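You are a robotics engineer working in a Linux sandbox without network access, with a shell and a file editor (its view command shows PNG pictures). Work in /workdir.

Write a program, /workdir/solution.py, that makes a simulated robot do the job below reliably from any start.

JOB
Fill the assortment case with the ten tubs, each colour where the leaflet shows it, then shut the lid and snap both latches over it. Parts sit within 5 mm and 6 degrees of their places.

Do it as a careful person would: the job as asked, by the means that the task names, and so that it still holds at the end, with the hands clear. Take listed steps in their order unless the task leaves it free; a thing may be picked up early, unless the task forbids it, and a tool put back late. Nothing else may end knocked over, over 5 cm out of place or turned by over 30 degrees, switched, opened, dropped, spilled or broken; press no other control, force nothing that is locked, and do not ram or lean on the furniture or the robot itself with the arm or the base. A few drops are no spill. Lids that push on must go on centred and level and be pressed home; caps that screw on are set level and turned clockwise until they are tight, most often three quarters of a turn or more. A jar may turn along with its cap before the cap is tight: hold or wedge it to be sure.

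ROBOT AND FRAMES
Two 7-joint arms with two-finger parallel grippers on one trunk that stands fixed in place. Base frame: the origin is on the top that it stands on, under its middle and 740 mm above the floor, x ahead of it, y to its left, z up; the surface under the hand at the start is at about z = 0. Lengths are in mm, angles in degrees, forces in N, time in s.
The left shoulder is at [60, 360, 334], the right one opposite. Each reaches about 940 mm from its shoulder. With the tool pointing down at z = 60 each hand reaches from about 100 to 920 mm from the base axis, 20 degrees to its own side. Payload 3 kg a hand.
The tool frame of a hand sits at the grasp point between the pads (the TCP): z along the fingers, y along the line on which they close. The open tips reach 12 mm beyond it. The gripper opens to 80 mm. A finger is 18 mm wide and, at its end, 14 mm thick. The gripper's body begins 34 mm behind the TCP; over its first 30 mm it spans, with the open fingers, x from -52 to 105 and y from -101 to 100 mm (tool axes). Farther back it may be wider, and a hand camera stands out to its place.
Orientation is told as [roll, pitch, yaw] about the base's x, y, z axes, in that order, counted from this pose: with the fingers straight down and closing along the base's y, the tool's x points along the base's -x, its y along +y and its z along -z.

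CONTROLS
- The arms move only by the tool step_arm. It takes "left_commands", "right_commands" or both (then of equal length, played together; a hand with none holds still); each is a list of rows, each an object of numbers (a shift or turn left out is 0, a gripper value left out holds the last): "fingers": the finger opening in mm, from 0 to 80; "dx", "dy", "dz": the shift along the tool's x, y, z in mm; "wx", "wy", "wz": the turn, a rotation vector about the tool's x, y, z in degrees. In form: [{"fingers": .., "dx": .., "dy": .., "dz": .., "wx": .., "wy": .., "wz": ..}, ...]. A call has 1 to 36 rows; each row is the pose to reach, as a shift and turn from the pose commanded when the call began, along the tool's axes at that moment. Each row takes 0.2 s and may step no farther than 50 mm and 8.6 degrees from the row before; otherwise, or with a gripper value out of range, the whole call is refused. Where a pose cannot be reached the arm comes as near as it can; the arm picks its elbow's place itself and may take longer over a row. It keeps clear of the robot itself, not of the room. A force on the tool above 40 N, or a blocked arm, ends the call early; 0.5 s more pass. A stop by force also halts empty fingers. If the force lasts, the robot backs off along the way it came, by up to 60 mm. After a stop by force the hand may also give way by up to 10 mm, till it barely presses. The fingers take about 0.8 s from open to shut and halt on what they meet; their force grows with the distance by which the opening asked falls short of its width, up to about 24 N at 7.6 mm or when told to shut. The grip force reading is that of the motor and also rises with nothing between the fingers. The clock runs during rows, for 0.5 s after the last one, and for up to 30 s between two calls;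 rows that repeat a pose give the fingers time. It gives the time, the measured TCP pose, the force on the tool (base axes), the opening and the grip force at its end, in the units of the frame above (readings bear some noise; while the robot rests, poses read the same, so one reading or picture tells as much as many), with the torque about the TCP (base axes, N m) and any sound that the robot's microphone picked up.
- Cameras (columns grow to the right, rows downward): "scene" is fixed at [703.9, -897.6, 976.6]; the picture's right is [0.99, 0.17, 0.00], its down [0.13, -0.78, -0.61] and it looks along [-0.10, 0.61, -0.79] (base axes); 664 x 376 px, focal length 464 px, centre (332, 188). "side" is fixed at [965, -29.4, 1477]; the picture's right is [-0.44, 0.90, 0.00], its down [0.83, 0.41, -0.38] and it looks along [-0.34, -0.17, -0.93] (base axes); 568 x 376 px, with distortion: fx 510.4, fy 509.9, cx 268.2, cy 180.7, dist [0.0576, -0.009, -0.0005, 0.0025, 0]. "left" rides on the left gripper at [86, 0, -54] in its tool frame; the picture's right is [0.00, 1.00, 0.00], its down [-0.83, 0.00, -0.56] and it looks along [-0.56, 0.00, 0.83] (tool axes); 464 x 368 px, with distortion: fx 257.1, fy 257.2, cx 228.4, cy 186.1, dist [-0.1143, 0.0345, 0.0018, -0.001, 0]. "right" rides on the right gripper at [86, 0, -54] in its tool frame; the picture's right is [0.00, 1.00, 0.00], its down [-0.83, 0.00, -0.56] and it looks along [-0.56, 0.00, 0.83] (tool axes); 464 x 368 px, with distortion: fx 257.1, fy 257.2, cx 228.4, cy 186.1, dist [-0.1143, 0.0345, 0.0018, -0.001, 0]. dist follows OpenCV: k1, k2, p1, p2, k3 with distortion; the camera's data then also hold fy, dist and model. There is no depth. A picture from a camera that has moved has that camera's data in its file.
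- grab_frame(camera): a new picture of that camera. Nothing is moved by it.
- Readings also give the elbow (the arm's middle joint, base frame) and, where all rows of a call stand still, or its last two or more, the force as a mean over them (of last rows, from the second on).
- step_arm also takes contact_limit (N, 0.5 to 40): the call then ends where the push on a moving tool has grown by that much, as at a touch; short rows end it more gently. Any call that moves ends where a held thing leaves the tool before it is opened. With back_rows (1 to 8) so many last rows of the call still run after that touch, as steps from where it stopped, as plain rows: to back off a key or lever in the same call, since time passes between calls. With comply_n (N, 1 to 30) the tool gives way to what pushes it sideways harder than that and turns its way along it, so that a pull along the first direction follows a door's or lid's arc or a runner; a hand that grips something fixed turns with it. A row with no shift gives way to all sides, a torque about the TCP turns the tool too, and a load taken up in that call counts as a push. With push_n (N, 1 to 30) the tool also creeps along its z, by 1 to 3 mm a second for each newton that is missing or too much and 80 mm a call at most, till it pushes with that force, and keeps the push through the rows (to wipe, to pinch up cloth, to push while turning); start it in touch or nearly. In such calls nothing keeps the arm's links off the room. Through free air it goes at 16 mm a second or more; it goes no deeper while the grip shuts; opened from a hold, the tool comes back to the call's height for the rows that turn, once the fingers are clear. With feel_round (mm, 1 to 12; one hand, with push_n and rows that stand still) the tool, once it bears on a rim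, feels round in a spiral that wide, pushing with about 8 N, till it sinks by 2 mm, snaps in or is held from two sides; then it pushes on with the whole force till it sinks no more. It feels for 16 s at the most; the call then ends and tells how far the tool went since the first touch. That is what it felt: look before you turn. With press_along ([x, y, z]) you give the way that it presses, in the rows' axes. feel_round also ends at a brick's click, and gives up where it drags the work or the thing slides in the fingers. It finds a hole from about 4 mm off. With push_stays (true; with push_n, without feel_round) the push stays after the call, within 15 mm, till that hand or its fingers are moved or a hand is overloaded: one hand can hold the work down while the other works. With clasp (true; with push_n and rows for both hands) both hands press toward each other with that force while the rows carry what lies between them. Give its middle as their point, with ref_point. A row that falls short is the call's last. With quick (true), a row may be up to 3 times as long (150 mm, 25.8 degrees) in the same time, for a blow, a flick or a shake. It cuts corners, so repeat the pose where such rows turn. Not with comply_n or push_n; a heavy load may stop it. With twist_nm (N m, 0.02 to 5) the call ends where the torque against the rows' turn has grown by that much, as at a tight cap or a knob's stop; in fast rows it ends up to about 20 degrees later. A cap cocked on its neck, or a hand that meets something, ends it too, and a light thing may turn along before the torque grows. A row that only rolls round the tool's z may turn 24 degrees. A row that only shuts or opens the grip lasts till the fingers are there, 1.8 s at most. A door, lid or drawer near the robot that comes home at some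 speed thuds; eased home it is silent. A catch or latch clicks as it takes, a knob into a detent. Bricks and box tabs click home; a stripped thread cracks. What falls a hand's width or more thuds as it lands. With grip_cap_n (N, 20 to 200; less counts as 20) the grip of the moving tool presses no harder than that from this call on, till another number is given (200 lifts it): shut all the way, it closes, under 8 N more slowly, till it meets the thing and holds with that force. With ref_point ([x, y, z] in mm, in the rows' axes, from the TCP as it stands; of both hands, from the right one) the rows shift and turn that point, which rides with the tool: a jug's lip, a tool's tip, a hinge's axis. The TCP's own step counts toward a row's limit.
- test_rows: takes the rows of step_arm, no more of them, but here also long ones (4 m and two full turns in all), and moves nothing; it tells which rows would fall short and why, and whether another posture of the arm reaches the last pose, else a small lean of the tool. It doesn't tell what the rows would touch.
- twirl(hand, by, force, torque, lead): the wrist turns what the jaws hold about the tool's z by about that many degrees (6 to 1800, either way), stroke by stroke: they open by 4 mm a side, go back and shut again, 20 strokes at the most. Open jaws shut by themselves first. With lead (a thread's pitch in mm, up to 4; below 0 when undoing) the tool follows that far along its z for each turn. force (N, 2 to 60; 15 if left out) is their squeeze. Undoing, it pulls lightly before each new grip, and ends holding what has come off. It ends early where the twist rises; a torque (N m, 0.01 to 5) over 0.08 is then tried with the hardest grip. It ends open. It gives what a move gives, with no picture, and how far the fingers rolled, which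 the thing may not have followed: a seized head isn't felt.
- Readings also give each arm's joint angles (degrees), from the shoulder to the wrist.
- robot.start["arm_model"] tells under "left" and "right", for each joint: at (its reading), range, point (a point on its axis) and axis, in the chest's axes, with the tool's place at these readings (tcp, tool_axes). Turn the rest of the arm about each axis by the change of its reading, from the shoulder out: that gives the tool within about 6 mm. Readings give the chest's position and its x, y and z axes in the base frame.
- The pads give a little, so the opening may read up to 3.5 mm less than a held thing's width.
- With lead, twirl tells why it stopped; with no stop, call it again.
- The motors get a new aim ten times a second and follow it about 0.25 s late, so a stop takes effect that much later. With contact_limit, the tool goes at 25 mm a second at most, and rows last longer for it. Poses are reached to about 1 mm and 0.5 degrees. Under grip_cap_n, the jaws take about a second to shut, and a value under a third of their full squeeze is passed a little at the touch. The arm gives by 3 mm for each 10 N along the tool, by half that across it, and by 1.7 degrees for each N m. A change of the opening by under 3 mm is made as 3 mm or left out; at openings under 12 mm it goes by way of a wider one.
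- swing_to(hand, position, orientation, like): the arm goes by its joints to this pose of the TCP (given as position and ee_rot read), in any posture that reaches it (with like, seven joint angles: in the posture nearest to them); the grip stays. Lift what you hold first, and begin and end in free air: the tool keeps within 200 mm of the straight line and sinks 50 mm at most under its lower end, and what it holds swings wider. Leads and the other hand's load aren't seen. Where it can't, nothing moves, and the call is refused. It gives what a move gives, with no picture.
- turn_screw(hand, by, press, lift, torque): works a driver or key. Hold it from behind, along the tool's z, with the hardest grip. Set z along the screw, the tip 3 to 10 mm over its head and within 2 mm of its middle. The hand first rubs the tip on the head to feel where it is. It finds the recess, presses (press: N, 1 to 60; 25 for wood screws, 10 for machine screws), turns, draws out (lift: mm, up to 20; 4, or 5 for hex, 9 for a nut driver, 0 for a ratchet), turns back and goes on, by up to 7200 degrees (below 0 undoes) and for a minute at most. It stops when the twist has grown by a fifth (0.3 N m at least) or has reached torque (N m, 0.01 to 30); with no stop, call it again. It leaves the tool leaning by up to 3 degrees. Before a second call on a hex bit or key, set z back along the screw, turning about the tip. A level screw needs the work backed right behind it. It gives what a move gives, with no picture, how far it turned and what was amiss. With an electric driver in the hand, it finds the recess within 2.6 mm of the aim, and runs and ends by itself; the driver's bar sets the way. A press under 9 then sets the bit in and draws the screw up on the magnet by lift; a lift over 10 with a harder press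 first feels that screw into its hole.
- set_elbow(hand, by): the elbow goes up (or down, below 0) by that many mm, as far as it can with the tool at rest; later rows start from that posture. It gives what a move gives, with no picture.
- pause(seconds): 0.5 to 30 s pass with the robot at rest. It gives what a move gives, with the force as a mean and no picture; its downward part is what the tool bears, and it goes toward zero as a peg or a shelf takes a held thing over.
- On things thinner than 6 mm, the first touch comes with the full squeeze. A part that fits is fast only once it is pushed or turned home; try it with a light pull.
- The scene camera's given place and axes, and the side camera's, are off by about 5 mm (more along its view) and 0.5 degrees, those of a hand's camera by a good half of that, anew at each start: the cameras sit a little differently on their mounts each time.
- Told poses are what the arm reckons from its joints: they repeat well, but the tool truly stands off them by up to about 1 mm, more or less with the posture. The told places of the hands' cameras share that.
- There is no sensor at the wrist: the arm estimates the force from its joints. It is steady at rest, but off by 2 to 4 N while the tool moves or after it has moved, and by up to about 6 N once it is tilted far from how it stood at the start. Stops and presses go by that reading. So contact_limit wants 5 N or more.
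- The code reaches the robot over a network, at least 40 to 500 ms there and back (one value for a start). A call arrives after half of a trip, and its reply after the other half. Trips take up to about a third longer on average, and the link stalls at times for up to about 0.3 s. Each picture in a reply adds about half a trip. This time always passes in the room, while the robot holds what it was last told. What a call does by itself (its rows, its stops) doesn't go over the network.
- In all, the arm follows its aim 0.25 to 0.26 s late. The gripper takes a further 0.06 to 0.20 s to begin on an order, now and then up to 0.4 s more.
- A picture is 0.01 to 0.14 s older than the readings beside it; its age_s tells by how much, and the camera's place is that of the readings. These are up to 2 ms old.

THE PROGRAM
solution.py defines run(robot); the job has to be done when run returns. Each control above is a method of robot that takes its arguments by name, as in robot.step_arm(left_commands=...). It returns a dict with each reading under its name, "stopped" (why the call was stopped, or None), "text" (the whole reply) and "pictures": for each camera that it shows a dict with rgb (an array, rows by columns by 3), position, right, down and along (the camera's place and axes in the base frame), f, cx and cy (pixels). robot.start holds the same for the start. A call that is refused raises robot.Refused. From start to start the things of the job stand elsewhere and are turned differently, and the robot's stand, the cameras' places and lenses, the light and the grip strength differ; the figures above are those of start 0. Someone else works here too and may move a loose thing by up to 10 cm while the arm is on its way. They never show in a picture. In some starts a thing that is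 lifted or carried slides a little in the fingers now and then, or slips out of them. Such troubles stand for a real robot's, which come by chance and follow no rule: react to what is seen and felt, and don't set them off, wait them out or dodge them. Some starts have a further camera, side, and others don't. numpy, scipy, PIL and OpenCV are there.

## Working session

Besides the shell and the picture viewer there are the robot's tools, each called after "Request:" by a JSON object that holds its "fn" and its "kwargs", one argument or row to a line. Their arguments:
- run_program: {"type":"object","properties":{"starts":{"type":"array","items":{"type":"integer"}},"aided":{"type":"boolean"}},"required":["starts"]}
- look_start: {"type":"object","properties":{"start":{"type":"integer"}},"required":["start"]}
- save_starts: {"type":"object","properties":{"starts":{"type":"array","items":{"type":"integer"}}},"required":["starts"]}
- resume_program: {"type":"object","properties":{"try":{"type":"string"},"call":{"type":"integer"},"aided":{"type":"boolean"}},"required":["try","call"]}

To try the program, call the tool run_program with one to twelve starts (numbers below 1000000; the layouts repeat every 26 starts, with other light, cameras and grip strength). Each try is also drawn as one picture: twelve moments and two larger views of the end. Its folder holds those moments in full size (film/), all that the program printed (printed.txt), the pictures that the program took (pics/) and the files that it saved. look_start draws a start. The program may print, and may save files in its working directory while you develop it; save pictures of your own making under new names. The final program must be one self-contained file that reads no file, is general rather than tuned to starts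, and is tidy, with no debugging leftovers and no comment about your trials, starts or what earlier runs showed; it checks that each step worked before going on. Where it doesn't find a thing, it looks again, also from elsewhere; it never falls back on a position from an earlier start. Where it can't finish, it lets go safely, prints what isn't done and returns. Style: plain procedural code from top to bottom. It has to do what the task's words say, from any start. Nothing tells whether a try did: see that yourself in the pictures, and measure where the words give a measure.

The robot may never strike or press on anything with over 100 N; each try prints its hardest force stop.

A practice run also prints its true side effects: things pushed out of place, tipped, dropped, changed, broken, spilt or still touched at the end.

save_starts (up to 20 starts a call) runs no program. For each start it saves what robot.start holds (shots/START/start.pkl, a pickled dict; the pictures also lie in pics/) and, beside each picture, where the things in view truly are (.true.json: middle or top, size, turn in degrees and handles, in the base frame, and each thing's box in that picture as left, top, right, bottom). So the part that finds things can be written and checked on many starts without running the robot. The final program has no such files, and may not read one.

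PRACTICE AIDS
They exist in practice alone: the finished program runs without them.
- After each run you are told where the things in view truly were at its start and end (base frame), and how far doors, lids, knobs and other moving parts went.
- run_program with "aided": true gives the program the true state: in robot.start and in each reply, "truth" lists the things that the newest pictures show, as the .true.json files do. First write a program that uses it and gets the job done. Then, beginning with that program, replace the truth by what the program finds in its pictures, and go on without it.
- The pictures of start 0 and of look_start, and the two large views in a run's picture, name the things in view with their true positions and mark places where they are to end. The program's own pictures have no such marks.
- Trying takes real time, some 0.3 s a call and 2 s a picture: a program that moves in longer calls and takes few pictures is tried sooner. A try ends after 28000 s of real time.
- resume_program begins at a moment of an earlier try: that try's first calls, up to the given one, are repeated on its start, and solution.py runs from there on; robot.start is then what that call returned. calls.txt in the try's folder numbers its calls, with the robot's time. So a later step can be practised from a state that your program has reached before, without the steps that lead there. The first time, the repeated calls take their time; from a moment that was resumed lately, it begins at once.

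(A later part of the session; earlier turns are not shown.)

```bash
cd /workdir; cat src/h_job.py
```

```text
# ---------------------------------------------------------------- filling the case

def forget(tub):
    S["tubs"] = [other for other in S["tubs"] if other is not tub]


def holding(hand):
    return bool(S["held"]) and -8 < opening(hand) - S["held"]["width"] < 4


def check_hold(hand, pic):
    """Measures how the tub sits in the fingers. False if it is gone or can't be made out."""
    if not holding(hand):
        return False
    pose, merit = find_held(pic, S["held"]["colour"], S["held"]["grip"])
    if merit > 190:
        S["held"]["grip"] = inverse(pose) @ pic["tool"]
    return merit > 190


def take(plan):
    """Looks at a tub once more from close by, grips it and lifts it. True if it is in the fingers."""
    hand, tub, grip, colour = plan["hand"], plan["tub"], plan["grip"], plan["tub"]["colour"]
    planned = tub["pose"] @ grip
    hover = shifted(planned, plan["back"])
    onward = plan["release"] and [hover, *gates(hand, hover, plan["release"][0]), *plan["release"]]
    if not take_turn(hand) or not any(travel(hand, hover, plan["spread"], [planned, *rest]) for rest in (onward, [])):
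        S["barred"].append((hand, planned))
        S["missed"].append(planned)
        return False
    seen = find_again(unhidden(snap(hand), tub["pose"][:3, 3], things(tub)), tub)
    if seen is None:
        S["missed"].append(planned)
        forget(tub)
        return False
    tub["pose"] = seen
    pose = tub["pose"] @ grip
    cost, back, spread = way_in(tub, grip, plan["width"])
    if cost == np.inf or max(apart(pose, planned)) > 12:
        return False
    play(hand, glide(tool(hand), shifted(pose, back), 15) + glide(shifted(pose, back), shifted(pose, 0.4 * back), 20), spread)
    forget(tub)
    if feel(hand, pose) < 3:
        set_fingers(hand, 0)
        S["held"] = dict(colour=colour, grip=grip, width=plan["width"], origin=pose)
    if not holding(hand):
        S["missed"].append(pose)
        set_fingers(hand, spread)
        S["held"] = None
    move(hand, shifted(tool(hand), back), 12)
    return holding(hand)


def let_go(hand):
    set_fingers(hand, S["held"]["width"] + 16)
    S["held"] = None
    move(hand, shifted(tool(hand), 80 * UP), 15)


def release_for(hand, slot):
    """The tool's poses with the held tub just over the case and at its release, or None."""
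    held = S["held"]
    return best_release(hand, tool(hand), held["colour"], held["grip"], held["width"], slot)[1] if holding(hand) else None


def carry(hand, slot):
    """Takes the held tub to the front of the case, as far as there is a low way."""
    poses = release_for(hand, slot)
    stations = gates(hand, tool(hand), poses[0]) if poses else []
    while stations and holding(hand):
        go_along(hand, route(hand, stations.pop(0), onward=stations + poses))


def put_in(hand, slot):
    """Lowers the held tub into its pocket and lets it go. False if it is still held or was lost on the way."""
    just_located = False
    for _ in range(5):
        poses = release_for(hand, slot)
        if not poses or not travel(hand, poses[0], onward=poses[1:]):
            return False
        pic = snap(hand)
        poses = check_hold(hand, pic) and release_for(hand, slot)
        if not poses:
            return False
        if max(apart(tool(hand), poses[0])) > 14:
            continue
        if just_located or not case_has_moved(pic):
            S["case_seen_by"] = None
            move(hand, poses[0])
            feel(hand, poses[1])
            if holding(hand) and held_solid(tool(hand))[:, 2].min() < RIM - 12:
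                let_go(hand)
                return True
            move(hand, shifted(poses[0], 20 * UP))
        just_located = holding(hand) and bool(locate_case(hand))
    return False


def press_home(hand, slot, pose):
    """Presses on a tub with shut fingertips and works its foot toward its place. True if it then feels level with the rim."""
    top, toward = apply(pose, 22 * UP), (apply(seat_pose(slot), -22 * UP) - apply(pose, -22 * UP)) * [1, 1, 0]
    way = toward / max(np.linalg.norm(toward), 1)
    zigzag = [np.clip(toward + 2 * way, -7, 7) * min(n / 6, 1) + np.cross(way, UP) * 3 * np.sin(n * np.pi / 2) for n in range(1, 15)]
    for yaw, pitch in ((90, -12), (-90, 22), (90, -25), (-90, 35)):
        touch = frame(top - 4 * way, (0, 0, heading(S["case"]))) @ tool_pose((0, 0, 0), yaw, pitch)
        touch = shifted(touch, UP * (top[2] - apply(touch, TIPS)[:, 2].min()))
        if gap(apply(touch, HAND), things()) > 3 and travel(hand, shifted(touch, 22 * UP), 0, [touch]):
            feel(hand, shifted(touch, -6 * UP), 7)
            move(hand, shifted(tool(hand), -2 * UP), 1)
            play(hand, [shifted(tool(hand), shift - UP) for shift in zigzag])
            height = apply(tool(hand), TIPS)[:, 2].min()
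            play(hand, glide(tool(hand), shifted(tool(hand), 80 * UP), 15), [0, 0, 80, 80, 80, 80])
            return height < RIM + 0.8
    return False


def check_seat(hand, slot, pics):
    """Marks a pocket as filled if its tub is seen to sit well in it, or has been pressed home."""
    slot["checks"] += 1
    error, pose = seat_error(slot, pics + locate_case(hand)) if pics else (np.inf, None)
    if error == np.inf:
        error, pose = seat_error(slot, locate_case(hand) + look_from(hand, views_round(hand, seat_pose(slot)[:3, 3], 290, 15), 3))
    slot["filled"] = error < (2.2 if slot["colour"] in BIG else 2.9)
    for _ in range(2):
        if not slot["filled"] and error < 14:
            level = press_home(hand, slot, pose)
            error, pose = seat_error(slot, [snap(hand)] + locate_case(hand))
            slot["filled"] = error < (4.8 if level or slot["checks"] > 2 else 2)


def set_down(hand):
    """Stands the held tub on a free place, or else where it came from, and lets it go once it touches."""
    held = S["held"]
    was_upright = (held["origin"] @ inverse(held["grip"]))[2, 2] > 0.8
    for _ in range(4):
        spot = best_spot(hand, held["colour"], held["grip"], was_upright)
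        pose = held["origin"] if spot is None else spot
        if travel(hand, shifted(pose, 65 * UP), onward=[pose]) and holding(hand):
            check_hold(hand, snap(hand))
            feel(hand, shifted(pose, -12 * UP), 6)
            if holding(hand) and (spot is None or held_solid(tool(hand))[:, 2].min() < 22):
                let_go(hand)
                return
            move(hand, shifted(pose, 80 * UP))
        if not holding(hand):
            return
        S["spots"] = [(rough, place) for rough, place in S["spots"] if np.linalg.norm((place - pose[:3, 3])[:2]) > 70]


def slide(plan):
    """Presses the fingertips on a tub's top and drags it along."""
    hand, poses = plan["hand"], plan["slide"]
    S["detours"].append(plan["tub"]["colour"])
    if take_turn(hand) and travel(hand, shifted(poses[0], 25 * UP), plan["spread"], poses):
        if 1 < feel(hand, shifted(poses[0], -8 * UP), 6) < 16:
            move(hand, shifted(tool(hand), -1.5 * UP), 1)
            play(hand, [shifted(pose, tool(hand)[:3, 3] - poses[0][:3, 3]) for pose in poses])
        move(hand, shifted(tool(hand), 80 * UP))
    forget(plan["tub"])


def next_move():
    """The next tub to move: into its pocket, else to a better place, else out of the way of one that can't be had.

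    Tubs that lie loose in the case come first.
    """
    pairs = open_pairs()
    strays = [(next((slot for slot, paired in pairs if paired is tub), None), tub) for tub in S["tubs"] if in_case(tub)]
    for slot, tub in strays + pairs:
        if not tub["sure"]:
            return dict(tub=tub)
        plan = plan_move(tub, slot)
        if not plan and S["detours"].count(tub["colour"]) < 7:
            plan = plan_move(tub, None) or in_case(tub) and plan_slide(tub, slot)
        if plan:
            return plan
    for _, tub in pairs:
        for other in sorted(S["tubs"], key=lambda other: apart(other["pose"], tub["pose"])[0]):
            plan = other is not tub and apart(other["pose"], tub["pose"])[0] < 130 and plan_move(other, None)
            if plan:
                return plan
    return None


def move_tub(plan):
    """Carries a plan out. Wherever the tub doesn't end in its pocket, it is looked for again."""
    tub, hand, slot = plan["tub"], plan.get("hand"), plan.get("slot")
    missing, place = len(missing_colours()), tub["pose"][:3, 3]
    if slot and S["case_seen_by"] != hand:
        locate_case(hand)
    if not hand:
        forget(tub)
    elif "slide" in plan:
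        slide(plan)
    elif take(plan):
        if check_hold(hand, snap(hand)) and slot:
            carry(hand, slot)
            if put_in(hand, slot):
                check_seat(hand, slot, [snap(hand)])
        if holding(hand):
            S["detours"].append(tub["colour"])
            set_down(hand)
        place = tool(hand)[:3, 3]
    if holding(S["hand"]):
        return
    S["held"] = None
    if len(missing_colours()) > missing:
        search_near(place)
    if len(missing_colours()) > missing:
        search()


def adopt_fallen():
    """Checks each empty pocket in which a tub of its colour is seen to stand, and looks again for what isn't seated there."""
    for slot, tub in itertools.product(S["slots"], S["tubs"]):
        in_place = tub["colour"] == slot["colour"] and apart(tub["pose"], seat_pose(slot))[0] < 10 and tub["pose"][2, 2] > 0.9
        if in_place and not slot["filled"] and slot["checks"] < 3:
            forget(tub)
            check_seat(nearer_hand(tub["pose"][:3, 3]), slot, [])
            if not slot["filled"]:
                search_near(tub["pose"][:3, 3])


def all_seated():
    """Looks the filled case over from several sides. A pocket whose tub doesn't sit in it counts as empty again."""
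    hand = nearer_hand(S["case"][:3, 3])
    pics = locate_case(hand) + look_from(hand, views_round(hand, apply(S["case"], 40 * UP), 300, 15), 2)
    for slot in S["slots"]:
        if seat_error(slot, pics)[0] > (3 if slot["colour"] in BIG else 4.2):
            check_seat(hand, slot, [])
    return all(slot["filled"] for slot in S["slots"])


def fill_case():
    search()
    for _ in range(45):
        adopt_fallen()
        if all(slot["filled"] for slot in S["slots"]) and all_seated():
            return True
        plan = next_move()
        if plan is None:
            S["tubs"], S["barred"] = [], []
            locate_case(nearer_hand(S["case"][:3, 3]))
            search()
            plan = next_move()
        if plan is None:
            return False
        move_tub(plan)
        if S["held"]:
            return False
    return False


# ---------------------------------------------------------------- the lid and the latches

def lid_height(hand, limit):
    """Feels with the shut fingertips how high the lid's front stands."""
    tips = apply(inverse(S["case"]) @ tool(hand), TIPS)
    touch = shifted(tool(hand), S["case"][:3, :3] @ ((0, -60, LID_TOP) - np.r_[tips[:, 0].mean(), tips[:, 1:].min(0)]))
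    play(hand, glide(tool(hand), shifted(touch, 22 * UP), 15), 0)
    feel(hand, shifted(touch, -8 * UP), limit)
    height = LID_TOP + tool(hand)[2, 3] - touch[2, 3]
    move(hand, shifted(touch, 30 * UP))
    return height


def shut_lid():
    for _ in range(6):
        plan = plan_lid()
        plan = plan and locate_case(plan[0]) and plan_lid()
        if not plan:
            continue
        hand, poses, widths = plan
        if not take_turn(hand) or not travel(hand, shifted(poses[0], 50 * UP), widths[0], poses):
            S["barred"].append((hand, poses[0]))
            continue
        if feel(hand, poses[0]) > 3 or not play(hand, poses, widths):
            move(hand, shifted(tool(hand), 70 * UP))
            continue
        front = shifted(tool(hand), -10 * S["case"][:3, 1])
        play(hand, [front, *glide(front, shifted(front, 35 * UP), 15)])
        height = lid_height(hand, 7)
        if height > LID_TOP + 2:
            height = lid_height(hand, 22)
        move(hand, shifted(tool(hand), 60 * UP))
        if height > LID_TOP - 3.5:
            S["lid"] = 0
            return height < LID_TOP + 3
    return False


def pinch_latch(hand, poses):
    """Raises a latch, holds the case down with the finger on the lid, and squeezes. True if the latch clicked.

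    That finger stays on its spot and presses lightly at first, then harder the longer the latch holds out.
    """
    S["heard"], axes = "", S["case"][:3, :3]
    if feel(hand, poses[0]) < 3 and play(hand, poses[1:]):
        free = force(hand)
        move(hand, shifted(poses[-1], -4 * UP), 2)
        for width in np.arange(PINCH, 44, -3.5):
            excess = (force(hand) - free) @ axes - (0, -2, np.interp(width, (50, 68), (24, 13.5)))
            shift = np.clip(excess * (0, 0.12, 0.3), -3, 2) + (0, 1.1 * (width < PINCH), 0)
            if "click" in S["heard"] or not play(hand, [shifted(tool(hand), axes @ shift)] * 3, width):
                break
    play(hand, [shifted(tool(hand), axes @ (0, -3, rise)) for rise in range(8, 65, 8)], 80)
    return "click" in S["heard"]


def snap_latch(x):
    for _ in range(6):
        plan = plan_latch(x)
        plan = plan and locate_case(plan[0]) and plan_latch(x)
        if not plan:
            S["barred"] = []
            continue
        hand, poses = plan
        if not take_turn(hand) or not travel(hand, shifted(poses[0], 45 * UP), PINCH, poses):
            S["barred"].append((hand, poses[0]))
        elif pinch_latch(hand, poses):
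            S["latches"][x] = 0
            return True
    return False


# ---------------------------------------------------------------- the job

def do_job():
    """Gives what was left undone, or None."""
    for hand in reversed(HANDS):
        move(hand, raised(tool(hand), 380))
    if not survey():
        return "nothing was done: the case or the leaflet's plan wasn't found"
    if not fill_case():
        empty = ", ".join(slot["colour"] for slot in S["slots"] if not slot["filled"])
        return f"tubs not seated ({empty}); the lid and the latches are open"
    if not shut_lid():
        return "the lid isn't shut and the latches are open"
    left = [x for x in LATCH_X if not snap_latch(x)]
    return f"{len(left)} of the two latches didn't click" if left else None


def clear_away():
    """Sets down what is still held and takes both hands out of the way."""
    hand = S["hand"]
    if holding(hand):
        feel(hand, shifted(tool(hand), -UP * tool(hand)[2, 3]), 6)
        let_go(hand)
    for hand in (*HANDS, HANDS[0]):
        park(hand)


def run(robot):
    start = robot.start
    chest = frame(start["chest position"])
    chest[:3, :3] = np.transpose(start["chest axes"])
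    S.clear()
    S.update(robot=robot, now=dict(start), chest=chest, hand="right", heard="", grey={}, wood={}, case=None, case_seen_by=None,
             table_end=None, leaflet=None, slots=[], tubs=[], spots=[], held=None, missed=[], barred=[], detours=[],
             lid=LID_OPEN, latches={x: LATCH_OPEN for x in LATCH_X}, eye={hand: np.eye(4) for hand in HANDS})
    S["shoulder"] = {hand: arm(hand, joints(hand))[1][1] for hand in HANDS}
    S["mount"] = {hand: inverse(tool(hand)) @ told_pose(start["pictures"][hand]) for hand in HANDS}
    undone = do_job()
    clear_away()
    print(f"Not done: {undone}." if undone else "Done: ten tubs seated, the lid shut and both latches snapped.")
```

```bash
cd /workdir; cat src/f_plan.py
```

```text
# ---------------------------------------------------------------- planning; a cost of inf means that it can't be done

HOVER = 100
PITCHES = (0, 10, -10, 20, -20, 30, -30, 38, -38, 46, -46, 52, -52)
DEPTH_COSTS = {5: 0, 10: 2, -1: 4}
OFFSET_COSTS = {0: 0, 10: 4, -10: 4, 16: 16, -16: 16}
RELEASES = ((0, 0, range(2, 27, 2)), (2.5, 0, range(12, 27, 2)), (28, 2.3, range(4, 11, 2)))  # lean, shift back, drops
PINCH = 74  # the opening of the fingers at a latch


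def reach(hand, place):
    return np.linalg.norm(place[:2] - S["shoulder"][hand][:2])


def nearer_hand(place):
    return min(HANDS, key=lambda hand: reach(hand, place))


def alike(pose, other):
    return abs(pose - other)[:3, :3].max() < 0.3 and abs(pose - other).max() < 20


def reach_cost(hand, pose):
    angles = posture(hand, pose)
    if angles is None or any(name == hand and alike(pose, other) for name, other in S["barred"]):
        return np.inf
    return 0.1 * max(reach(hand, pose[:3, 3]) - 700, 0) + 0.1 * max(abs(angles[6] + 45) - 110, 0) + 0.15 * abs(angles[2])


def grips(tub):
    """Ways to hold a tub, the plainest first: cost, the tool's pose in the tub's frame, and the width between the pads."""
    half, up, found = TUB[tub["colour"]]["solid"].max(0), tub["pose"][2, :3], []
    for face, across, flip in itertools.product(range(3), range(3), (1, -1)):
        if face == across or abs(up[face]) < 0.5 or half[across] > 30:
            continue
        square, y, z = np.eye(4), flip * np.eye(3)[across], -np.sign(up[face]) * np.eye(3)[face]
        square[:3, :3] = np.transpose([np.cross(y, z), y, z])
        for pitch, depth, offset in itertools.product(PITCHES, DEPTH_COSTS, OFFSET_COSTS):
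            grip = square @ frame((offset, 0, depth - half[face]), (0, pitch, 0))
            pose = tub["pose"] @ grip
            lean = np.degrees(np.arccos(np.clip(-pose[2, 2], -1, 1)))
            misses = sum(alike(pose, missed) for missed in S["missed"])
            if lean < 54:
                cost = 0.1 * abs(pitch) + 0.1 * lean + OFFSET_COSTS[offset] + DEPTH_COSTS[depth] + 10 * misses
                found.append((cost, grip, 2 * half[across]))
    return sorted(found, key=lambda entry: entry[0])


def way_in(tub, grip, width):
    """The best straight way to a grip and back: cost, the shift out to where the hand hovers, the fingers' opening."""
    pose, body, others = tub["pose"] @ grip, tub_solid(tub), things(tub)
    best = np.inf, None, None
    if gap(apply(pose, finger_solids(width)), others) < 0:
        return best
    for cost, way in enumerate((-pose[:3, 2], UP)):
        shifts = [way * part * HOVER for part in (0, 0.15, 0.35, 0.65, 1)] + [way * HOVER + UP * rise for rise in (40, 90)]
        for spare in (16, 9):
            hand = hand_solids(pose, width + spare)
            room = gap([hand + shift for shift in shifts], [TABLE_TOP, body, *others])
            total = 2 * cost + 2.5 * max(7.5 - room, 0)
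            if room > 2 and total < best[0] and gap([body + shift for shift in shifts], others) > min(gap(body, others), 4) - 2:
                best = total, way * HOVER, width + spare
        if best[0] < 2:
            break
    return best


def best_release(hand, start, colour, grip, width, slot):
    """Where to let a tub go so that it drops into its pocket: cost, and the tool's poses over the case and at the release.

    The tub may lean toward the latches, about its front edge, to keep the hand clear of the lid.
    """
    around, best = things(), (np.inf, None)
    for flip, (roll, shift, rises) in itertools.product((0, 180), RELEASES):
        cost, poses = np.inf, None
        for rise in reversed(rises):
            edge = frame((slot["place"][0], slot["place"][1] - 24.3 + shift, FLOOR + rise), (roll, 0, 0))
            pose = S["case"] @ edge @ frame((0, 24.3, 22), (0, 0, flip))
            room = gap([hand_solids(shifted(pose @ grip, UP * height), width, width + 16) for height in (0, 20, 50)], around)
            if room < 1.5 or gap(apply(pose, TUB[colour]["solid"]), around) < -0.6:
                break
            if (total := 0.2 * rise + 0.7 * roll + 3 * max(3.5 - room, 0)) < cost:
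                cost, poses = total, [shifted(pose @ grip, UP * (RIM + 18 - FLOOR - rise)), pose @ grip]
        if cost < best[0]:
            cost += reach_cost(hand, poses[1]) + 0.03 * apart(start, poses[1])[1]
            best = min(best, (cost, poses), key=lambda entry: entry[0])
    return best


def gates(hand, start, hover):
    """Stations on a low way round the case to its front, so that a tub that slips out falls only a little, on the table."""
    (x, y, height), (goal_x, _, goal_height) = apply(inverse(S["case"]), [start[:3, 3], hover[:3, 3]])
    corner, gate = start.copy(), hover.copy()
    corner[:3, 3] = apply(S["case"], (np.copysign(185, x), -105, max(height, goal_height)))
    gate[:3, 3] = apply(S["case"], (goal_x, -105, goal_height))
    return [pose for pose in ([corner, gate] if y > -70 else [gate])
            if reach_cost(hand, pose) < 15 and gap(hand_solids(pose, 80), things()) > 20]


def turns_left(colour, pose):
    """How many quarter turns stand a tub up from the side on which it would come to rest."""
    axis = abs(pose[2, :3]).argmax()
    if axis == 2:
        return 0 if pose[2, 2] > 0 else 2
    return 2 if axis == 1 and colour in BIG else 1


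def best_pitch(colour, grip):
    """How to lean the tool to set a tub down most nearly upright: cost, pitch, and the tool's height as the tub touches."""
    found = [(np.inf, 0, 0)]
    for pitch in range(-52, 53, 4):
        hand = tool_pose((0, 0, 0), 0, pitch)
        pose = hand @ inverse(grip)
        tilt = np.degrees(np.arccos(min(abs(pose[2, :3]).max(), 1)))
        if tilt < 24:
            height = -apply(pose, TUB[colour]["solid"])[:, 2].min()
            if hand_solids(hand, 70)[..., 2].min() + height > 14:
                found.append((60 * turns_left(colour, pose) + 0.5 * tilt + 0.1 * abs(pitch), pitch, height))
    return min(found)


def best_spot(hand, colour, grip, for_both):
    """The tool's pose as a tub touches the table at an even, open place in easy reach, if need be of both hands; or None."""
    cost, pitch, height = best_pitch(colour, grip)
    around, rated = things(), []
    for rough, place in S["spots"] if cost < np.inf else ():
        room = gap(block((-35, 35), (-35, 35), (0, 200)) + place, around, 70)
        stretch = max(abs(reach(taker, place) - 560) for taker in (HANDS if for_both else [hand]))
        if room > 10 and abs(reach(hand, place) - 560) < 220:
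            rated.append((100 * rough - 0.6 * room + 0.3 * max(stretch - 100, 0) + 0.03 * apart(tool(hand), frame(place))[0], place))
    for _, place in sorted(rated, key=lambda entry: entry[0])[:12]:
        outward = np.degrees(np.arctan2(*(place - S["shoulder"][hand])[1::-1]))
        for yaw in sorted(outward + np.arange(0, 360, 45), key=lambda yaw: abs(wrap(yaw - lean_and_yaw(tool(hand))[1]))):
            pose = tool_pose(place + UP * height, yaw, pitch)
            if gap([hand_solids(shifted(pose, UP * rise), 80) for rise in (0, 60, 120)], around) > 10 and reach_cost(hand, pose) < 12:
                return pose
    return None


def plan_move(tub, slot):
    """The best way to take a tub to its pocket, or without a slot to a better place on the table. None if there is none."""
    best = dict(cost=np.inf)
    for cost, grip, width in grips(tub):
        if cost >= best["cost"]:
            break
        if not slot:
            cost += best_pitch(tub["colour"], grip)[0]
        if cost >= best["cost"] or slot and grip[2, 3] < 11.5:
            continue
        tight, back, spread = way_in(tub, grip, width)
        for hand in HANDS if cost + tight < best["cost"] else ():
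            pose = tub["pose"] @ grip
            total = cost + tight + 2 * (hand != S["hand"]) + reach_cost(hand, pose)
            extra, release = 0, []
            if slot and total < best["cost"]:
                extra, release = best_release(hand, pose, tub["colour"], grip, width, slot)
            if total + extra < best["cost"] and posture(hand, shifted(pose, back)) is not None:
                best = dict(cost=total + extra, tub=tub, slot=slot, hand=hand, grip=grip, width=width, back=back,
                            spread=spread, release=release)
    return best if best["cost"] < np.inf else None


def in_case(tub):
    return (abs(apply(inverse(S["case"]), tub["pose"][:3, 3])[:2]) < (123, 56)).all()


def slide_ways(tub, slot):
    """The tub's top in the case (x, y, the heading of its length), and ways on: to its pocket, or crosswise to the middle."""
    pose, half = inverse(S["case"]) @ tub["pose"], TUB[tub["colour"]]["solid"].max(0)
    up = abs(pose[2, :3]).argmax()
    length = max({0, 1, 2} - {up}, key=lambda axis: half[axis])
    x, y, z = pose[:3, 3] + pose[:3, up] * half[up] * np.sign(pose[2, up])
    turn = np.degrees(np.arctan2(pose[1, length], pose[0, length]))
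    crosswise, lengthwise = 180 * round((turn - 90) / 180) + 90, 180 * round(turn / 180)
    ways = [[(x + aside, 0, turn), (x + aside, 0, crosswise)] for aside in (0, 25, -25, 50, -50)]
    if slot and pose[2, 2] > 0.9 and S["detours"].count(tub["colour"]) < 4:
        (goal_x, goal_y), goal_turn = slot["place"], lengthwise if tub["colour"] in BIG else crosswise
        ways.insert(0, [(x, 0.6 * y, turn), (goal_x, 0.6 * goal_y, goal_turn), (goal_x, goal_y, goal_turn)])
    return [[S["case"] @ frame((x, y, z), (0, 0, turn)) for x, y, turn in [(x, y, turn), *way]] for way in ways], half[length]


def plan_slide(tub, slot):
    """How both fingertips, pressed on its top, slide a tub that lies in the case and can't be gripped. None if they can't."""
    around, body = things(tub), tub_solid(tub)
    ways, half = slide_ways(tub, slot)
    for way, pitch, yaw, hand in itertools.product(ways, (0, 12, -12, 25, -25, 36, -36), (90, -90), HANDS):
        touch, spread = tool_pose((0, 0, 0), yaw, pitch), 2 * half - 38
        edge = min(apply(touch, TIPS * [1, 0, 1]), key=lambda point: point[2]) * [0, bool(pitch), 1]
        stations = [top @ shifted(touch, -edge) for top in way]
        poses = [stations[0], *(pose for leg in itertools.pairwise(stations) for pose in glide(*leg, 3, 3))]
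        if (gap([apply(pose @ inverse(poses[0]), body) for pose in poses], around) > min(gap(body, around), 0) - 2
                and gap([apply(pose, HAND) for pose in poses], around) > 4
                and max(reach_cost(hand, pose) for pose in stations) < np.inf):
            return dict(tub=tub, hand=hand, slide=poses, spread=spread)
    return None


def open_pairs():
    """The empty pockets that may be filled now, each with its tub, the front row first.

    A big tub at the back goes in before all others, as it needs the pockets before it empty.
    """
    empty, pairs = [slot for slot in S["slots"] if not slot["filled"]], []
    for colour in COLOURS:
        slots, tubs = ([entry for entry in entries if entry["colour"] == colour] for entries in (empty, S["tubs"]))
        pairs += min((list(zip(order, tubs)) for order in itertools.permutations(slots)), key=lambda chosen: sum(
            apart(seat_pose(slot), tub["pose"])[0] ** 2 for slot, tub in chosen))
    first = [slot["place"][0] for slot in empty if slot["colour"] in BIG and slot["place"][1] > 0]
    pairs.sort(key=lambda pair: (pair[0]["place"][0] not in first, pair[0]["place"][1]))
    return [(slot, tub) for slot, tub in pairs if slot["place"][1] > 0 or all(abs(slot["place"][0] - x) > 55 for x in first)]


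def lid_arc(flip, first_roll, last_roll):
    """Poses and openings by which the fingers, astride the lid's tab, tip the lid over and let it down gently."""
    poses, widths = [], []
    for angle in np.interp(np.arange(52), (0, 5, 11, 17, 23, 51), (LID_OPEN, 80, 40, 15, 7, -4)):
        width = np.interp(angle, (15, 60), (48, 22))
        tab = apply(frame(HINGE, (-angle, 0, 0)), (0, -LID_REACH, 0))
        offset = 0, np.interp(angle, (85, LID_OPEN), (width / 2, 0)), np.interp(angle, (0, 70), (2, -2))
        roll = np.interp(angle, (0, 70, LID_OPEN), (last_roll, max(10, first_roll), first_roll))
        poses.append(S["case"] @ frame(tab, (roll, 0, 0)) @ tool_pose(offset, flip))
        widths.append(width)
    return poses, widths


def plan_lid():
    """The hand that shuts the lid, with its poses and openings, or None."""
    best, found = np.inf, None
    for hand, flip, first_roll, last_roll in itertools.product(HANDS, (0, 180), (-10, 5, 20), (40, 30)):
        poses, widths = lid_arc(flip, first_roll, last_roll)
        cost = 0.3 * first_roll - 0.6 * last_roll + max(reach_cost(hand, pose) for pose in poses[:34:11])
        if cost < best and gap([apply(pose, HAND) for pose in poses[:8]], things()) > 8:
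            best, found = cost, (hand, poses, widths)
    return found


def latch_arc(x, flip, pitch, slant):
    """Poses by which one finger raises a latch up to its snap while the other comes down over the lid."""
    turn, poses = tool_pose((0, 0, 0), flip, pitch), []
    corner = min(apply(turn, TIPS * [1, 0, 1]), key=lambda point: point[2]) * [bool(pitch), 0, 1]
    for angle, ahead in [(LATCH_OPEN, 8), *((angle, 0) for angle in np.linspace(LATCH_OPEN, 9, 10))]:
        end = apply(frame((x, LATCH_Y - 1.5 - ahead - 0.12 * abs(slant), LATCH_Z), (angle, 0, 0)), LATCH_REACH * UP)
        overlap, clearance = np.interp(angle, (9, 30), (4.6, 8)), np.interp(angle, (9, 30), (1, 4))
        roll = np.degrees(np.arcsin((LID_TOP + clearance + overlap - end[2]) / PINCH))
        pad = S["case"] @ frame(end, (0, 0, slant)) @ frame(turn=(roll, 0, 0))
        poses.append(pad @ shifted(turn, (0, PINCH / 2, -overlap) - corner))
    return poses


def plan_latch(x):
    """The hand that snaps a latch, with its poses, or None."""
    best, found = np.inf, None
    for slant, pitch, hand, flip in itertools.product((0, 24, -24), (0, 15, -15, 28, -28), HANDS, (0, 180)):
        poses, cost = latch_arc(x, flip, pitch, slant), abs(slant) + abs(pitch) + 2 * (hand != S["hand"])
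        if cost < best and (room := gap([apply(pose, HAND) for pose in poses], things(), 12)) > 3:
            cost += 5 * (12 - room) + max(reach_cost(hand, pose) for pose in poses[::5])
            if cost < best:
                best, found = cost, (hand, poses)
    return found
```

```bash
cd /workdir; cat src/a_head.py src/c_motion.py src/z_dev.py; tail -20 solution.py
```

```text
"""Fills the assortment case as its leaflet shows, shuts the lid and snaps both latches.

Poses are 4x4 matrices in the base frame (mm, degrees). A solid is an array of its eight corners.
"""
import itertools

import cv2
import numpy as np
from scipy.ndimage import gaussian_filter, gaussian_filter1d, maximum_filter, minimum_filter
from scipy.spatial.transform import Rotation

HANDS = ("right", "left")
SIDE = dict(right=1, left=-1)  # the arms mirror each other
UP = np.array([0.0, 0.0, 1.0])
S = {}  # what the program knows at present


# ---------------------------------------------------------------- geometry

CORNERS = np.array([[-1, -1], [1, -1], [1, 1], [-1, 1]])
FACES = np.array([(0, 3, 2, 1), (4, 5, 6, 7), (0, 1, 5, 4), (1, 2, 6, 5), (2, 3, 7, 6), (3, 0, 4, 7)])
FACE_LEFT_OF = {(face[i - 1], face[i]): n for n, face in enumerate(FACES) for i in range(4)}
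EDGES = np.array([(a, b, n, FACE_LEFT_OF[b, a]) for (a, b), n in FACE_LEFT_OF.items() if a < b])
NO_FACE = 6


def frame(place=(0, 0, 0), turn=(0, 0, 0)):
    """A pose from a place and a rotation vector."""
    pose = np.eye(4)
    pose[:3, :3] = cv2.Rodrigues(np.radians(np.array(turn, float)))[0]
    pose[:3, 3] = place
    return pose


def apply(pose, points):
    return np.asarray(points, float) @ pose[:3, :3].T + pose[:3, 3]


def inverse(pose):
    return np.linalg.inv(pose)


def turn_of(pose):
    return np.degrees(Rotation.from_matrix(pose[:3, :3]).as_rotvec())


def heading(pose):
    return np.degrees(np.arctan2(pose[1, 0], pose[0, 0]))


def shifted(pose, by):
    return frame(by) @ pose


def raised(pose, height):
    return shifted(pose, UP * max(height - pose[2, 3], 0))


def apart(first, second):
    """The distance and the angle between two poses."""
    return np.linalg.norm(first[:3, 3] - second[:3, 3]), np.linalg.norm(turn_of(inverse(first) @ second))


def tool_pose(place, yaw, pitch=0):
    """The tool pointing down, turned by yaw, then leant about the line on which its fingers close."""
    return frame(place, (0, 0, yaw)) @ frame(turn=(0, 180 + pitch, 0))


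def lean_and_yaw(pose):
    """Splits a tool pose into its lean from straight down (a rotation vector) and its yaw."""
    axis = np.cross(-UP, pose[:3, 2])
    size = np.linalg.norm(axis)
    lean = axis / max(size, 1e-9) * np.degrees(np.arctan2(size, -pose[2, 2]))
    return lean, heading(frame(turn=-lean) @ pose) + 180


def wrap(angle):
    return (angle + 180) % 360 - 180


def ramp(value, zero, one):
    return np.clip((value - zero) / (one - zero), 0, 1)


def rectangle(xs, ys, z):
    return np.array([(xs[0], ys[0], z), (xs[1], ys[0], z), (xs[1], ys[1], z), (xs[0], ys[1], z)], float)


def block(xs, ys, zs):
    return np.vstack([rectangle(xs, ys, z) for z in zs])


def face_normals(solids):
    corners = solids[..., FACES, :]
    normals = np.cross(corners[..., 2, :] - corners[..., 0, :], corners[..., 3, :] - corners[..., 1, :])
    return normals / np.linalg.norm(normals, axis=-1, keepdims=True)


def gap(solids, others, far=30):
    """The least distance between two groups of solids, by separating axes, up to far; negative where they overlap."""
    solids, others = np.reshape(solids, (-1, 8, 3)), np.reshape(others, (-1, 8, 3))
    rough = np.maximum(solids.min(1)[:, None] - others.max(1), others.min(1) - solids.max(1)[:, None]).max(-1)
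    mine, theirs = np.nonzero(rough < far)
    if not len(mine):
        return far
    first, second = solids[mine], others[theirs]
    sides = [solid[:, [1, 3, 4]] - solid[:, :1] for solid in (first, second)]
    across = np.cross(sides[0][:, :, None], sides[1][:, None]).reshape(-1, 9, 3) + 1e-6
    across /= np.linalg.norm(across, axis=-1, keepdims=True)
    axes = np.concatenate([face_normals(first), face_normals(second), across], 1).transpose(0, 2, 1)
    first, second = first @ axes, second @ axes
    return min(far, np.maximum(first.min(1) - second.max(1), second.min(1) - first.max(1)).max(1).min())


# ---------------------------------------------------------------- the arms

def other_hand(hand):
    return HANDS[1 - HANDS.index(hand)]


def tool(hand):
    pose = frame(S["now"][hand + "_position"])
    pose[:3, :3] = Rotation.from_euler("xyz", S["now"][hand + "_ee_rot"], degrees=True).as_matrix()
    return pose @ frame(turn=(0, 180, 0))


def joints(hand):
    return np.array(S["now"][hand + "_joint angles"])


def opening(hand):
    return S["now"][hand + "_width"]


def force(hand):
    return np.array(S["now"][hand + "_ft_force"])


def arm(hand, angles):
    """The tool's pose at these joint angles, and a point on each joint's axis with its direction."""
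    model = S["robot"].start["arm_model"][hand]
    pose, points, axes = S["chest"], [], []
    for at, point, axis, angle in zip(model["at"], np.array(model["point"]), np.array(model["axis"]), angles):
        points.append(apply(pose, point))
        axes.append(pose[:3, :3] @ axis)
        turn = frame(turn=axis * (angle - at))
        turn[:3, 3] = point - turn[:3, :3] @ point
        pose = pose @ turn
    end = frame(model["tcp"])
    end[:3, :3] = np.transpose(model["tool_axes"])
    return pose @ end, np.array(points), np.array(axes)


def hand_solids(pose, *widths):
    return apply(pose, HAND + [solid for width in widths for solid in finger_solids(width)])


def arm_solids(hand, angles):
    """The elbow, and the forearm, which bulges toward the robot's middle."""
    _, points, axes = arm(hand, angles)
    solids = []
    for joint, parts in ((3, ELBOW), (5, FOREARM)):
        along, inward = SIDE[hand] * axes[joint - 1:joint + 1]
        pose = frame(points[joint])
        pose[:3, :3] = np.transpose([np.cross(inward, along), inward, along])
        solids.extend(apply(pose, parts))
    return np.array(solids)


def bearing(hand, pose):
    """In which direction from its shoulder the arm has to reach for a pose."""
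    x, y, _ = apply(pose, (0, 0, -200)) - S["shoulder"][hand]
    return np.degrees(np.arctan2(y, x))


def solve(hand, angles, goal, margin=1, free=True):
    """The posture that the arm comes to on its way to a pose, or None where it would fall short."""
    low, high = np.transpose(S["robot"].start["arm_model"][hand]["range"]) + [[margin], [-margin]]
    least_bend = min(35 + margin, angles[3] - 1)  # of the elbow
    for _ in range(16):
        pose, points, axes = arm(hand, angles)
        error = np.r_[(goal[:3, 3] - pose[:3, 3]) / 300, cv2.Rodrigues(goal[:3, :3] @ pose[:3, :3].T)[0][:, 0]]
        if abs(error).max() < 0.005:
            return angles if angles[3] > least_bend else None
        rates = np.vstack([np.cross(axes, pose[:3, 3] - points).T / 300, axes.T]) * free
        for _ in range(2):
            step = np.degrees(rates.T @ np.linalg.solve(rates @ rates.T + 3e-4 * np.eye(6), error))
            rates = rates * ~((angles <= low) & (step < 0) | (angles >= high) & (step > 0))
        angles = np.clip(angles + step * min(1, 30 / (abs(step).max() + 1e-6)), low, high)
    return None


def postures(hand, goal):
    """The clear postures in which the arm reaches a pose with room to spare: elbow up, then swung to either side."""
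    outward = SIDE[hand] * bearing(hand, goal)
    roll = wrap(outward - SIDE[hand] * lean_and_yaw(goal)[1] + 45) - 45
    in_range = np.linalg.norm((apply(goal, (0, 0, -200)) - S["shoulder"][hand])[:2]) < 840
    for lift, swing, fixed in ((30, 0, 2), (30, 0, 7), (38, 60, 1), (38, -60, 1), (58, 70, 1), (58, -70, 1)) if in_range else ():
        angles = solve(hand, np.array([outward - 0.9 * swing, lift, swing, 130, -swing, 50, roll]), goal, 6, np.arange(7) != fixed)
        if angles is not None and angles[5] > (30 if swing else 18) and gap(arm_solids(hand, angles), things()) > 14:
            yield angles


def posture(hand, goal):
    return next(postures(hand, goal), None)


def glide(start, goal, step=35, degrees=8, full_turns=0):
    """Poses in even steps from start to goal; with a full turn the wrist goes the other way round."""
    (lean, yaw), (last_lean, last_yaw) = lean_and_yaw(start), lean_and_yaw(goal)
    turn, shift = wrap(last_yaw - yaw) + 360 * full_turns, goal[:3, 3] - start[:3, 3]
    count = int(max(np.linalg.norm(shift) / step, np.hypot(np.linalg.norm(last_lean - lean), 1.05 * turn) / degrees)) + 1
    return [frame(start[:3, 3] + shift * part, lean + (last_lean - lean) * part) @ tool_pose((0, 0, 0), yaw + turn * part)
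            for part in np.arange(1, count + 1) / count]


def follow(hand, angles, stations):
    """The legs from each of these poses to the next and the postures on the way, or None where the arm can't follow."""
    legs, chain = [], [angles]
    for start, goal in itertools.pairwise(stations):
        turn = wrap(lean_and_yaw(goal)[1] - lean_and_yaw(start)[1])
        roll = chain[-1][6] + 45 + SIDE[hand] * (wrap(bearing(hand, goal) - bearing(hand, start)) - turn)
        legs.append(glide(start, goal, full_turns=SIDE[hand] * round(roll / 360) * (abs(turn) > 20)))
        for pose in legs[-1]:
            chain.append(solve(hand, chain[-1], pose))
            if chain[-1] is None:
                return None
    return legs, chain


def rows_for(hand, poses):
    back = inverse(tool(hand))
    return [dict(zip(("dx", "dy", "dz", "wx", "wy", "wz"), map(float, [*(back @ pose)[:3, 3], *turn_of(back @ pose)])))
            for pose in poses]


def ask(control, **arguments):
    """Calls one of the robot's controls. Gives the reply, or None if the call was refused."""
    try:
        reply = getattr(S["robot"], control)(**arguments)
    except S["robot"].Refused:
        return None
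    S["now"].update(reply)
    S["heard"] += str(reply.get("heard", ""))
    return reply


def in_reach(hand, poses):
    """Whether the robot itself says that it can go through these poses, clear of its body and its other arm."""
    rows, turn = rows_for(hand, poses[::-(len(poses) // 36 + 1)][::-1]), np.zeros(3)
    for row in rows:  # a turn has to count on past half a circle
        short = np.array([row["wx"], row["wy"], row["wz"]])
        turn = min(short, short * (1 - 360 / (np.linalg.norm(short) + 1e-6)), key=lambda way: np.linalg.norm(way - turn))
        row["wx"], row["wy"], row["wz"] = turn.tolist()
    reply = ask("test_rows", **{hand + "_commands": rows})
    return reply is not None and "fall short" not in reply["text"]


def play(hand, poses, widths=None, **options):
    """Moves a hand through poses. True if it got to the last one."""
    for first in range(0, len(poses), 35):
        part = poses[first:first + 35]
        rows = rows_for(hand, part)
        if widths is not None:
            for row, width in zip(rows, np.broadcast_to(widths, len(poses))[first:]):
                row["fingers"] = float(width)
        reply = ask("step_arm", **{hand + "_commands": rows + rows[-1:]}, **options)
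        if reply is None or reply["stopped"] or max(apart(tool(hand), part[-1])) > 6:
            return False
    return True


def move(hand, goal, step=25):
    return play(hand, glide(tool(hand), goal, step))


def feel(hand, goal, limit=8):
    """Moves slowly toward a pose and stops at a touch. Gives the distance that was left."""
    play(hand, glide(tool(hand), goal, 4, 2), contact_limit=limit)
    return apart(tool(hand), goal)[0]


def set_fingers(hand, width):
    ask("step_arm", **{hand + "_commands": [dict(fingers=float(width))] * 2})


def route(hand, goal, width=None, onward=()):
    """The legs of the lowest clear way to a pose (up, across, down) after which the arm can go onward, or None."""
    here, other = tool(hand), other_hand(hand)
    around = [TABLE_TOP, *things(), *hand_solids(tool(other), opening(other)), *arm_solids(other, joints(other))]
    body = list(hand_solids(np.eye(4), opening(hand), opening(hand) if width is None else width))
    if S["held"] and hand == S["hand"]:
        body.append(held_solid(np.eye(4)))

    def room(start, end):
        return gap([apply(pose, body) for pose in [start] + glide(start, end, 20, 5)], around)

    for height in (0, 150, 190, 230, 270, 320, 380):
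        start, end = raised(here, height), raised(goal, height)
        if any(room(low, high) < min(room(low, low) - 1.5, 10) or room(high, high) < 16 for low, high in ((here, start), (goal, end))):
            continue
        legs, chain = follow(hand, joints(hand), [here, start, end, goal, *onward]) or (None, None)
        if not legs or min(room(*step) for step in itertools.pairwise([start] + legs[1])) < 16:
            continue
        arms = [arm_solids(hand, angles) for angles in chain]
        if gap(arms, around) > min(gap(arms[0], around) - 1, 8) and in_reach(hand, [*itertools.chain(*legs)]):
            return legs[:3]
    return None


def go_along(hand, legs, width=None):
    return legs is not None and all(max(apart(tool(hand), leg[-1])) < 1.5 or play(hand, leg, width) for leg in legs)


def swing_over(hand, goal, onward):
    """Brings the arm high over a pose by its joints, in a posture from which it can go down to it and onward."""
    high, here = raised(goal, 360), tool(hand)
    ways = (follow(hand, angles, [*onward[::-1], goal, high]) for angles in postures(hand, [goal, *onward][-1]))
    turn = Rotation.from_matrix((high @ frame(turn=(0, 180, 0)))[:3, :3]).as_euler("xyz", degrees=True)
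    for _, chain in filter(None, ways):
        if gap([arm_solids(hand, angles) for angles in chain], things()) < 8:
            continue
        for place in (high[:3, 3], (max(here[0, 3], 480), here[1, 3], 360), (500, -300 * SIDE[hand], 380)):
            if go_along(hand, route(hand, tool_pose(place, lean_and_yaw(tool(hand))[1]))) and ask(
                    "swing_to", hand=hand, position=high[:3, 3].tolist(), orientation=turn.tolist(), like=chain[-1].tolist()):
                return True
    return False


def travel(hand, goal, width=None, onward=()):
    """Takes a hand to a pose through free air. True if it got there."""
    legs = route(hand, goal, width, onward)
    if legs is None and swing_over(hand, goal, onward):
        legs = route(hand, goal, width, onward)
    return go_along(hand, legs, width)


def park(hand):
    goal = tool_pose((430, 630, 350), 0) if hand == "left" else tool_pose((430, -700, 350), 0)
    return apart(tool(hand), goal)[0] < 10 or travel(hand, goal)


def take_turn(hand):
    """Clears the way for a hand. False if the other one can't make room."""
    S["hand"] = hand
    return park(other_hand(hand)) or park(hand) and park(other_hand(hand))


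import sys, pickle, time, traceback, copy
np.set_printoptions(suppress=True, linewidth=200, precision=1)
D = dict(n=0, truth=[], depth=0, states={}, log=open("log.txt", "w"))
def say(*a):
    print(f"{D['n']:4d} {S['now']['clock']:5.0f}s" + " " * D["depth"], *a, file=D["log"], flush=True)
def state():
    return copy.deepcopy({k: v for k, v in S.items() if k not in ("robot", "now", "spots")})
class Proxy:
    def __init__(s, robot): s.r = robot; s.start = robot.start; s.Refused = robot.Refused
    def __getattr__(s, name):
        def call(**k):
            try: r = getattr(s.r, name)(**k)
            except s.r.Refused as e:
                D["n"] += 1; say("REFUSED", name, str(e)[:200]); raise
            D["n"] += 1
            if r.get("truth"): D["truth"] = r["truth"]
            if name == "grab_frame" and k["camera"] in HANDS: D["states"][D["n"]] = dict(S=state(), width=opening(k["camera"]), hand=k["camera"], truth=r.get("truth"), raw={a: b for a, b in r["pictures"][k["camera"]].items() if a != "rgb"})
            if name == "swing_to": say("swing", k["hand"], np.array(k["like"]), "->", np.array(r[k["hand"] + "_joint angles"]))
            if name == "test_rows" and "fall short" in r["text"]: say("VETO", r["text"][:130])
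            if r.get("stopped"): say("STOP", str(r["stopped"])[:75].replace("the force on the tool", "force"))
            if r.get("heard"): say("heard", r["heard"], *([f"{h} w{r[h + '_width']} g{r[h + '_finger_force']} F{r[h + '_ft_force']}" for h in HANDS if h + "_commands" in k]))
            if name == "step_arm" and S["lid"] == 0 and sys._getframe(3).f_code.co_name == "pinch_latch":
                h = "left" if "left_commands" in k else "right"; say("pinch", r[h + "_width"], r[h + "_finger_force"], np.array(r[h + "_ft_force"]) @ S["case"][:3, :3], apply(inverse(S["case"]), r[h + "_position"]))
            if name == "step_arm":
                h = "left" if "left_commands" in k else "right"; row = k[h + "_commands"][-1]
                goal = tool(h) @ frame([row.get(a, 0) for a in ("dx", "dy", "dz")], [row.get(a, 0) for a in ("wx", "wy", "wz")])
                miss = np.linalg.norm(goal[:3, 3] - r[h + "_position"])
                if miss > (13 if S["lid"] == 0 else 6) and not r.get("stopped"): say("SHORT", h, round(miss, 1), np.array(r[h + "_joint angles"]), r["text"][:200].replace("\n", " "))
            return r
        return call
def true_of(name, place):
    c = [t for t in D["truth"] if t["name"] == name]
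    return min(c, key=lambda t: np.linalg.norm(np.subtract(t["centre"], place))) if c else None
def tub_text(colour, pose):
    t = true_of(colour + " tub", pose[:3, 3])
    text = f"{colour} {pose[:3, 3]} tilt{np.degrees(np.arccos(min(pose[2, 2], 1))):.0f}"
    return text + (f" err{pose[:3, 3] - t['centre']} tilt{t['tilt']:.0f}" if t else "")
def case_text():
    t = true_of("assortment case", (0, 0, 0))
    if not t or S["case"] is None: return str(S["case"] is not None and S["case"][:2, 3])
    E = inverse(frame([*t["centre"][:2], 0], (0, 0, t["yaw"])) @ frame((0, 2.7, 0))) @ S["case"]
    return f"case {S['case'][:2, 3]} {heading(S['case']):.1f} err{E[:2, 3]} {heading(E):.1f}"
def hook(name, before=None, after=None):
    f = globals()[name]
    def g(*a, **k):
        if before: say(name, before(*a, **k))
        D["depth"] += 1
        try: r = f(*a, **k)
        finally: D["depth"] -= 1
        text = after(r, *a, **k) if after else None
        if text is not None: say(name, "=", text)
        return r
    globals()[name] = g
_quality = quality
def quality(*a, **k):
    D["q"] = _quality(*a, **k); return D["q"]
def seat_text(r, slot, pics):
    t = true_of(slot["colour"] + " tub", seat_pose(slot)[:3, 3])
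    c = true_of("assortment case", (0, 0, 0))
    true = f"true{apply(inverse(seat_pose(slot)), t['centre'])} z{t['centre'][2]:.0f} tilt{t['tilt']:.0f}" if t else ""
    return f"{r[0]:.1f} {slot['colour']} q{D['q']:.2f} top{apply(inverse(seat_pose(slot)) @ r[1], 22 * UP) - 22 * UP} {true}"
hook("seat_error", None, seat_text)
INJECT = 0
_release_for = release_for
def release_for(hand, slot):
    poses = _release_for(hand, slot)
    if poses and INJECT:
        rng = np.random.default_rng(int(slot["place"][0] + 500 + S["case"][0, 3] // 20) + slot["checks"] + D.get("tries", 0))
        a = rng.uniform(0, 2 * np.pi)
        poses = [shifted(p, INJECT * np.array([np.cos(a), np.sin(a), 0])) for p in poses]
    return poses
_locate_case = locate_case
def locate_case(hand):
    if S["held"]: D["tries"] = D.get("tries", 0) + 1
    return _locate_case(hand)
def held_text(r, hand, pic):
    t = S["held"] and true_of(S["held"]["colour"] + " tub", pic["tool"][:3, 3])
    return f"{r} w{opening(hand)} est{inverse(S['held']['grip'])[:3, 3]} true{apply(inverse(pic['tool']), t['centre'])}" if t else str(r)
hook("check_hold", None, held_text)
hook("survey", None, lambda r: f"{r} {case_text()} eye {[np.r_[e[:3, 3], turn_of(e)] for e in S['eye'].values()]} missing {missing_colours()} spots {len(S['spots'])}")
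hook("move_tub", lambda p: tub_text(p["tub"]["colour"], p["tub"]["pose"]) + (f" {p['hand']} cost{p['cost']:.0f} w{p['width']:.0f} at{p['grip'][:3, 3]} -> {p['slot']['place'] if p['slot'] else 'spot'}" if "grip" in p else f" slide {p['hand']} to {apply(inverse(S['case']), p['slide'][-1][:3, 3])} {lean_and_yaw(inverse(S['case']) @ p['slide'][-1])}" if "hand" in p else " study"))
hook("find_again", None, lambda r, pic, tub: f"GONE q{D['q']:.2f}" if r is None else f"q{D['q']:.2f} moved{np.array(apart(r, tub['pose']))} " + tub_text(tub["colour"], r))
hook("take", None, lambda r, p: f"{r} w{opening(p['hand'])}")
hook("locate_case", None, lambda r, *a: f"{bool(r)} q{D['q']:.2f} {case_text()}")
hook("feel", None, lambda r, h, *a: f"left {r:.1f} F{force(h)}" + (f" low{held_solid(tool(h))[:, 2].min():.0f}" if S["held"] else ""))
hook("case_has_moved", None, lambda r, *a: r or None)
hook("find_held", None, lambda r, pic, colour, grip: f"m{r[1]:.0f} slid{(inverse(pic['tool']) @ r[0])[:3, 3] - inverse(grip)[:3, 3]} {apart(r[0], pic['tool'] @ inverse(grip))[1]:.0f}deg" if r[1] < 230 or max(apart(r[0], pic['tool'] @ inverse(grip))) > 3.5 else None)
hook("put_in", None, lambda r, *a: r)
hook("check_seat", None, lambda r, h, slot, pics: slot["filled"])
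hook("press_home", None, lambda r, *a: r)
hook("set_down", lambda *a: "")
hook("search_near", lambda p: p, lambda r, p: f"missing {missing_colours()} " + (tub_text(S["tubs"][-1]["colour"], S["tubs"][-1]["pose"]) if S["tubs"] else ""))
hook("search", None, lambda r: f"missing {missing_colours()}")
hook("sweep", lambda *a: a)
hook("travel", None, lambda r, h, goal, *a, **k: None if r else f"FAILED {h} {goal[:3, 3]} at {tool(h)[:3, 3]} {joints(h)}")
hook("all_seated", None, lambda r: r)
hook("lid_height", None, lambda r, *a: f"{r:.1f}")
hook("shut_lid", None, lambda r: r)
hook("pinch_latch", None, lambda r, h, *a: f"{r} {h}")
hook("snap_latch", None, lambda r, x: r)
_run = run
def run(robot):
    try: _run(Proxy(robot))
    except Exception:
        traceback.print_exc(file=D["log"]); print("CRASH", traceback.format_exc()[-300:])
    D["log"].flush()
    pickle.dump(dict(states=D["states"], end=state(), spots=S["spots"]), open("states.pkl", "wb"))
    try: _run(Proxy(robot))
    except Exception:
        traceback.print_exc(file=D["log"]); print("CRASH", traceback.format_exc()[-300:])
    D["log"].flush()
    pickle.dump(dict(states=D["states"], end=state(), spots=S["spots"]), open("states.pkl", "wb"))

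def _run(robot):
    start = robot.start
    start["arm_model"] = pickle.load(open("/workdir/shots/0/start.pkl", "rb"))["arm_model"]
    d = pickle.load(open("/workdir/runs/040_start118/states.pkl", "rb"))
    S.update(d["states"][71]["S"], robot=robot, now=dict(start), spots=d["spots"], held=None)
    S["detours"] = ["orange"] * DETOURS
    search_near(apply(S["case"], (-40, 0, 0)))
    for _ in range(6):
        adopt_fallen()
        if any(slot["filled"] for slot in S["slots"]): break
        plan = next_move()
        if not plan or plan["tub"]["colour"] != "orange": say("other plan"); break
        move_tub(plan)
DETOURS=0
```

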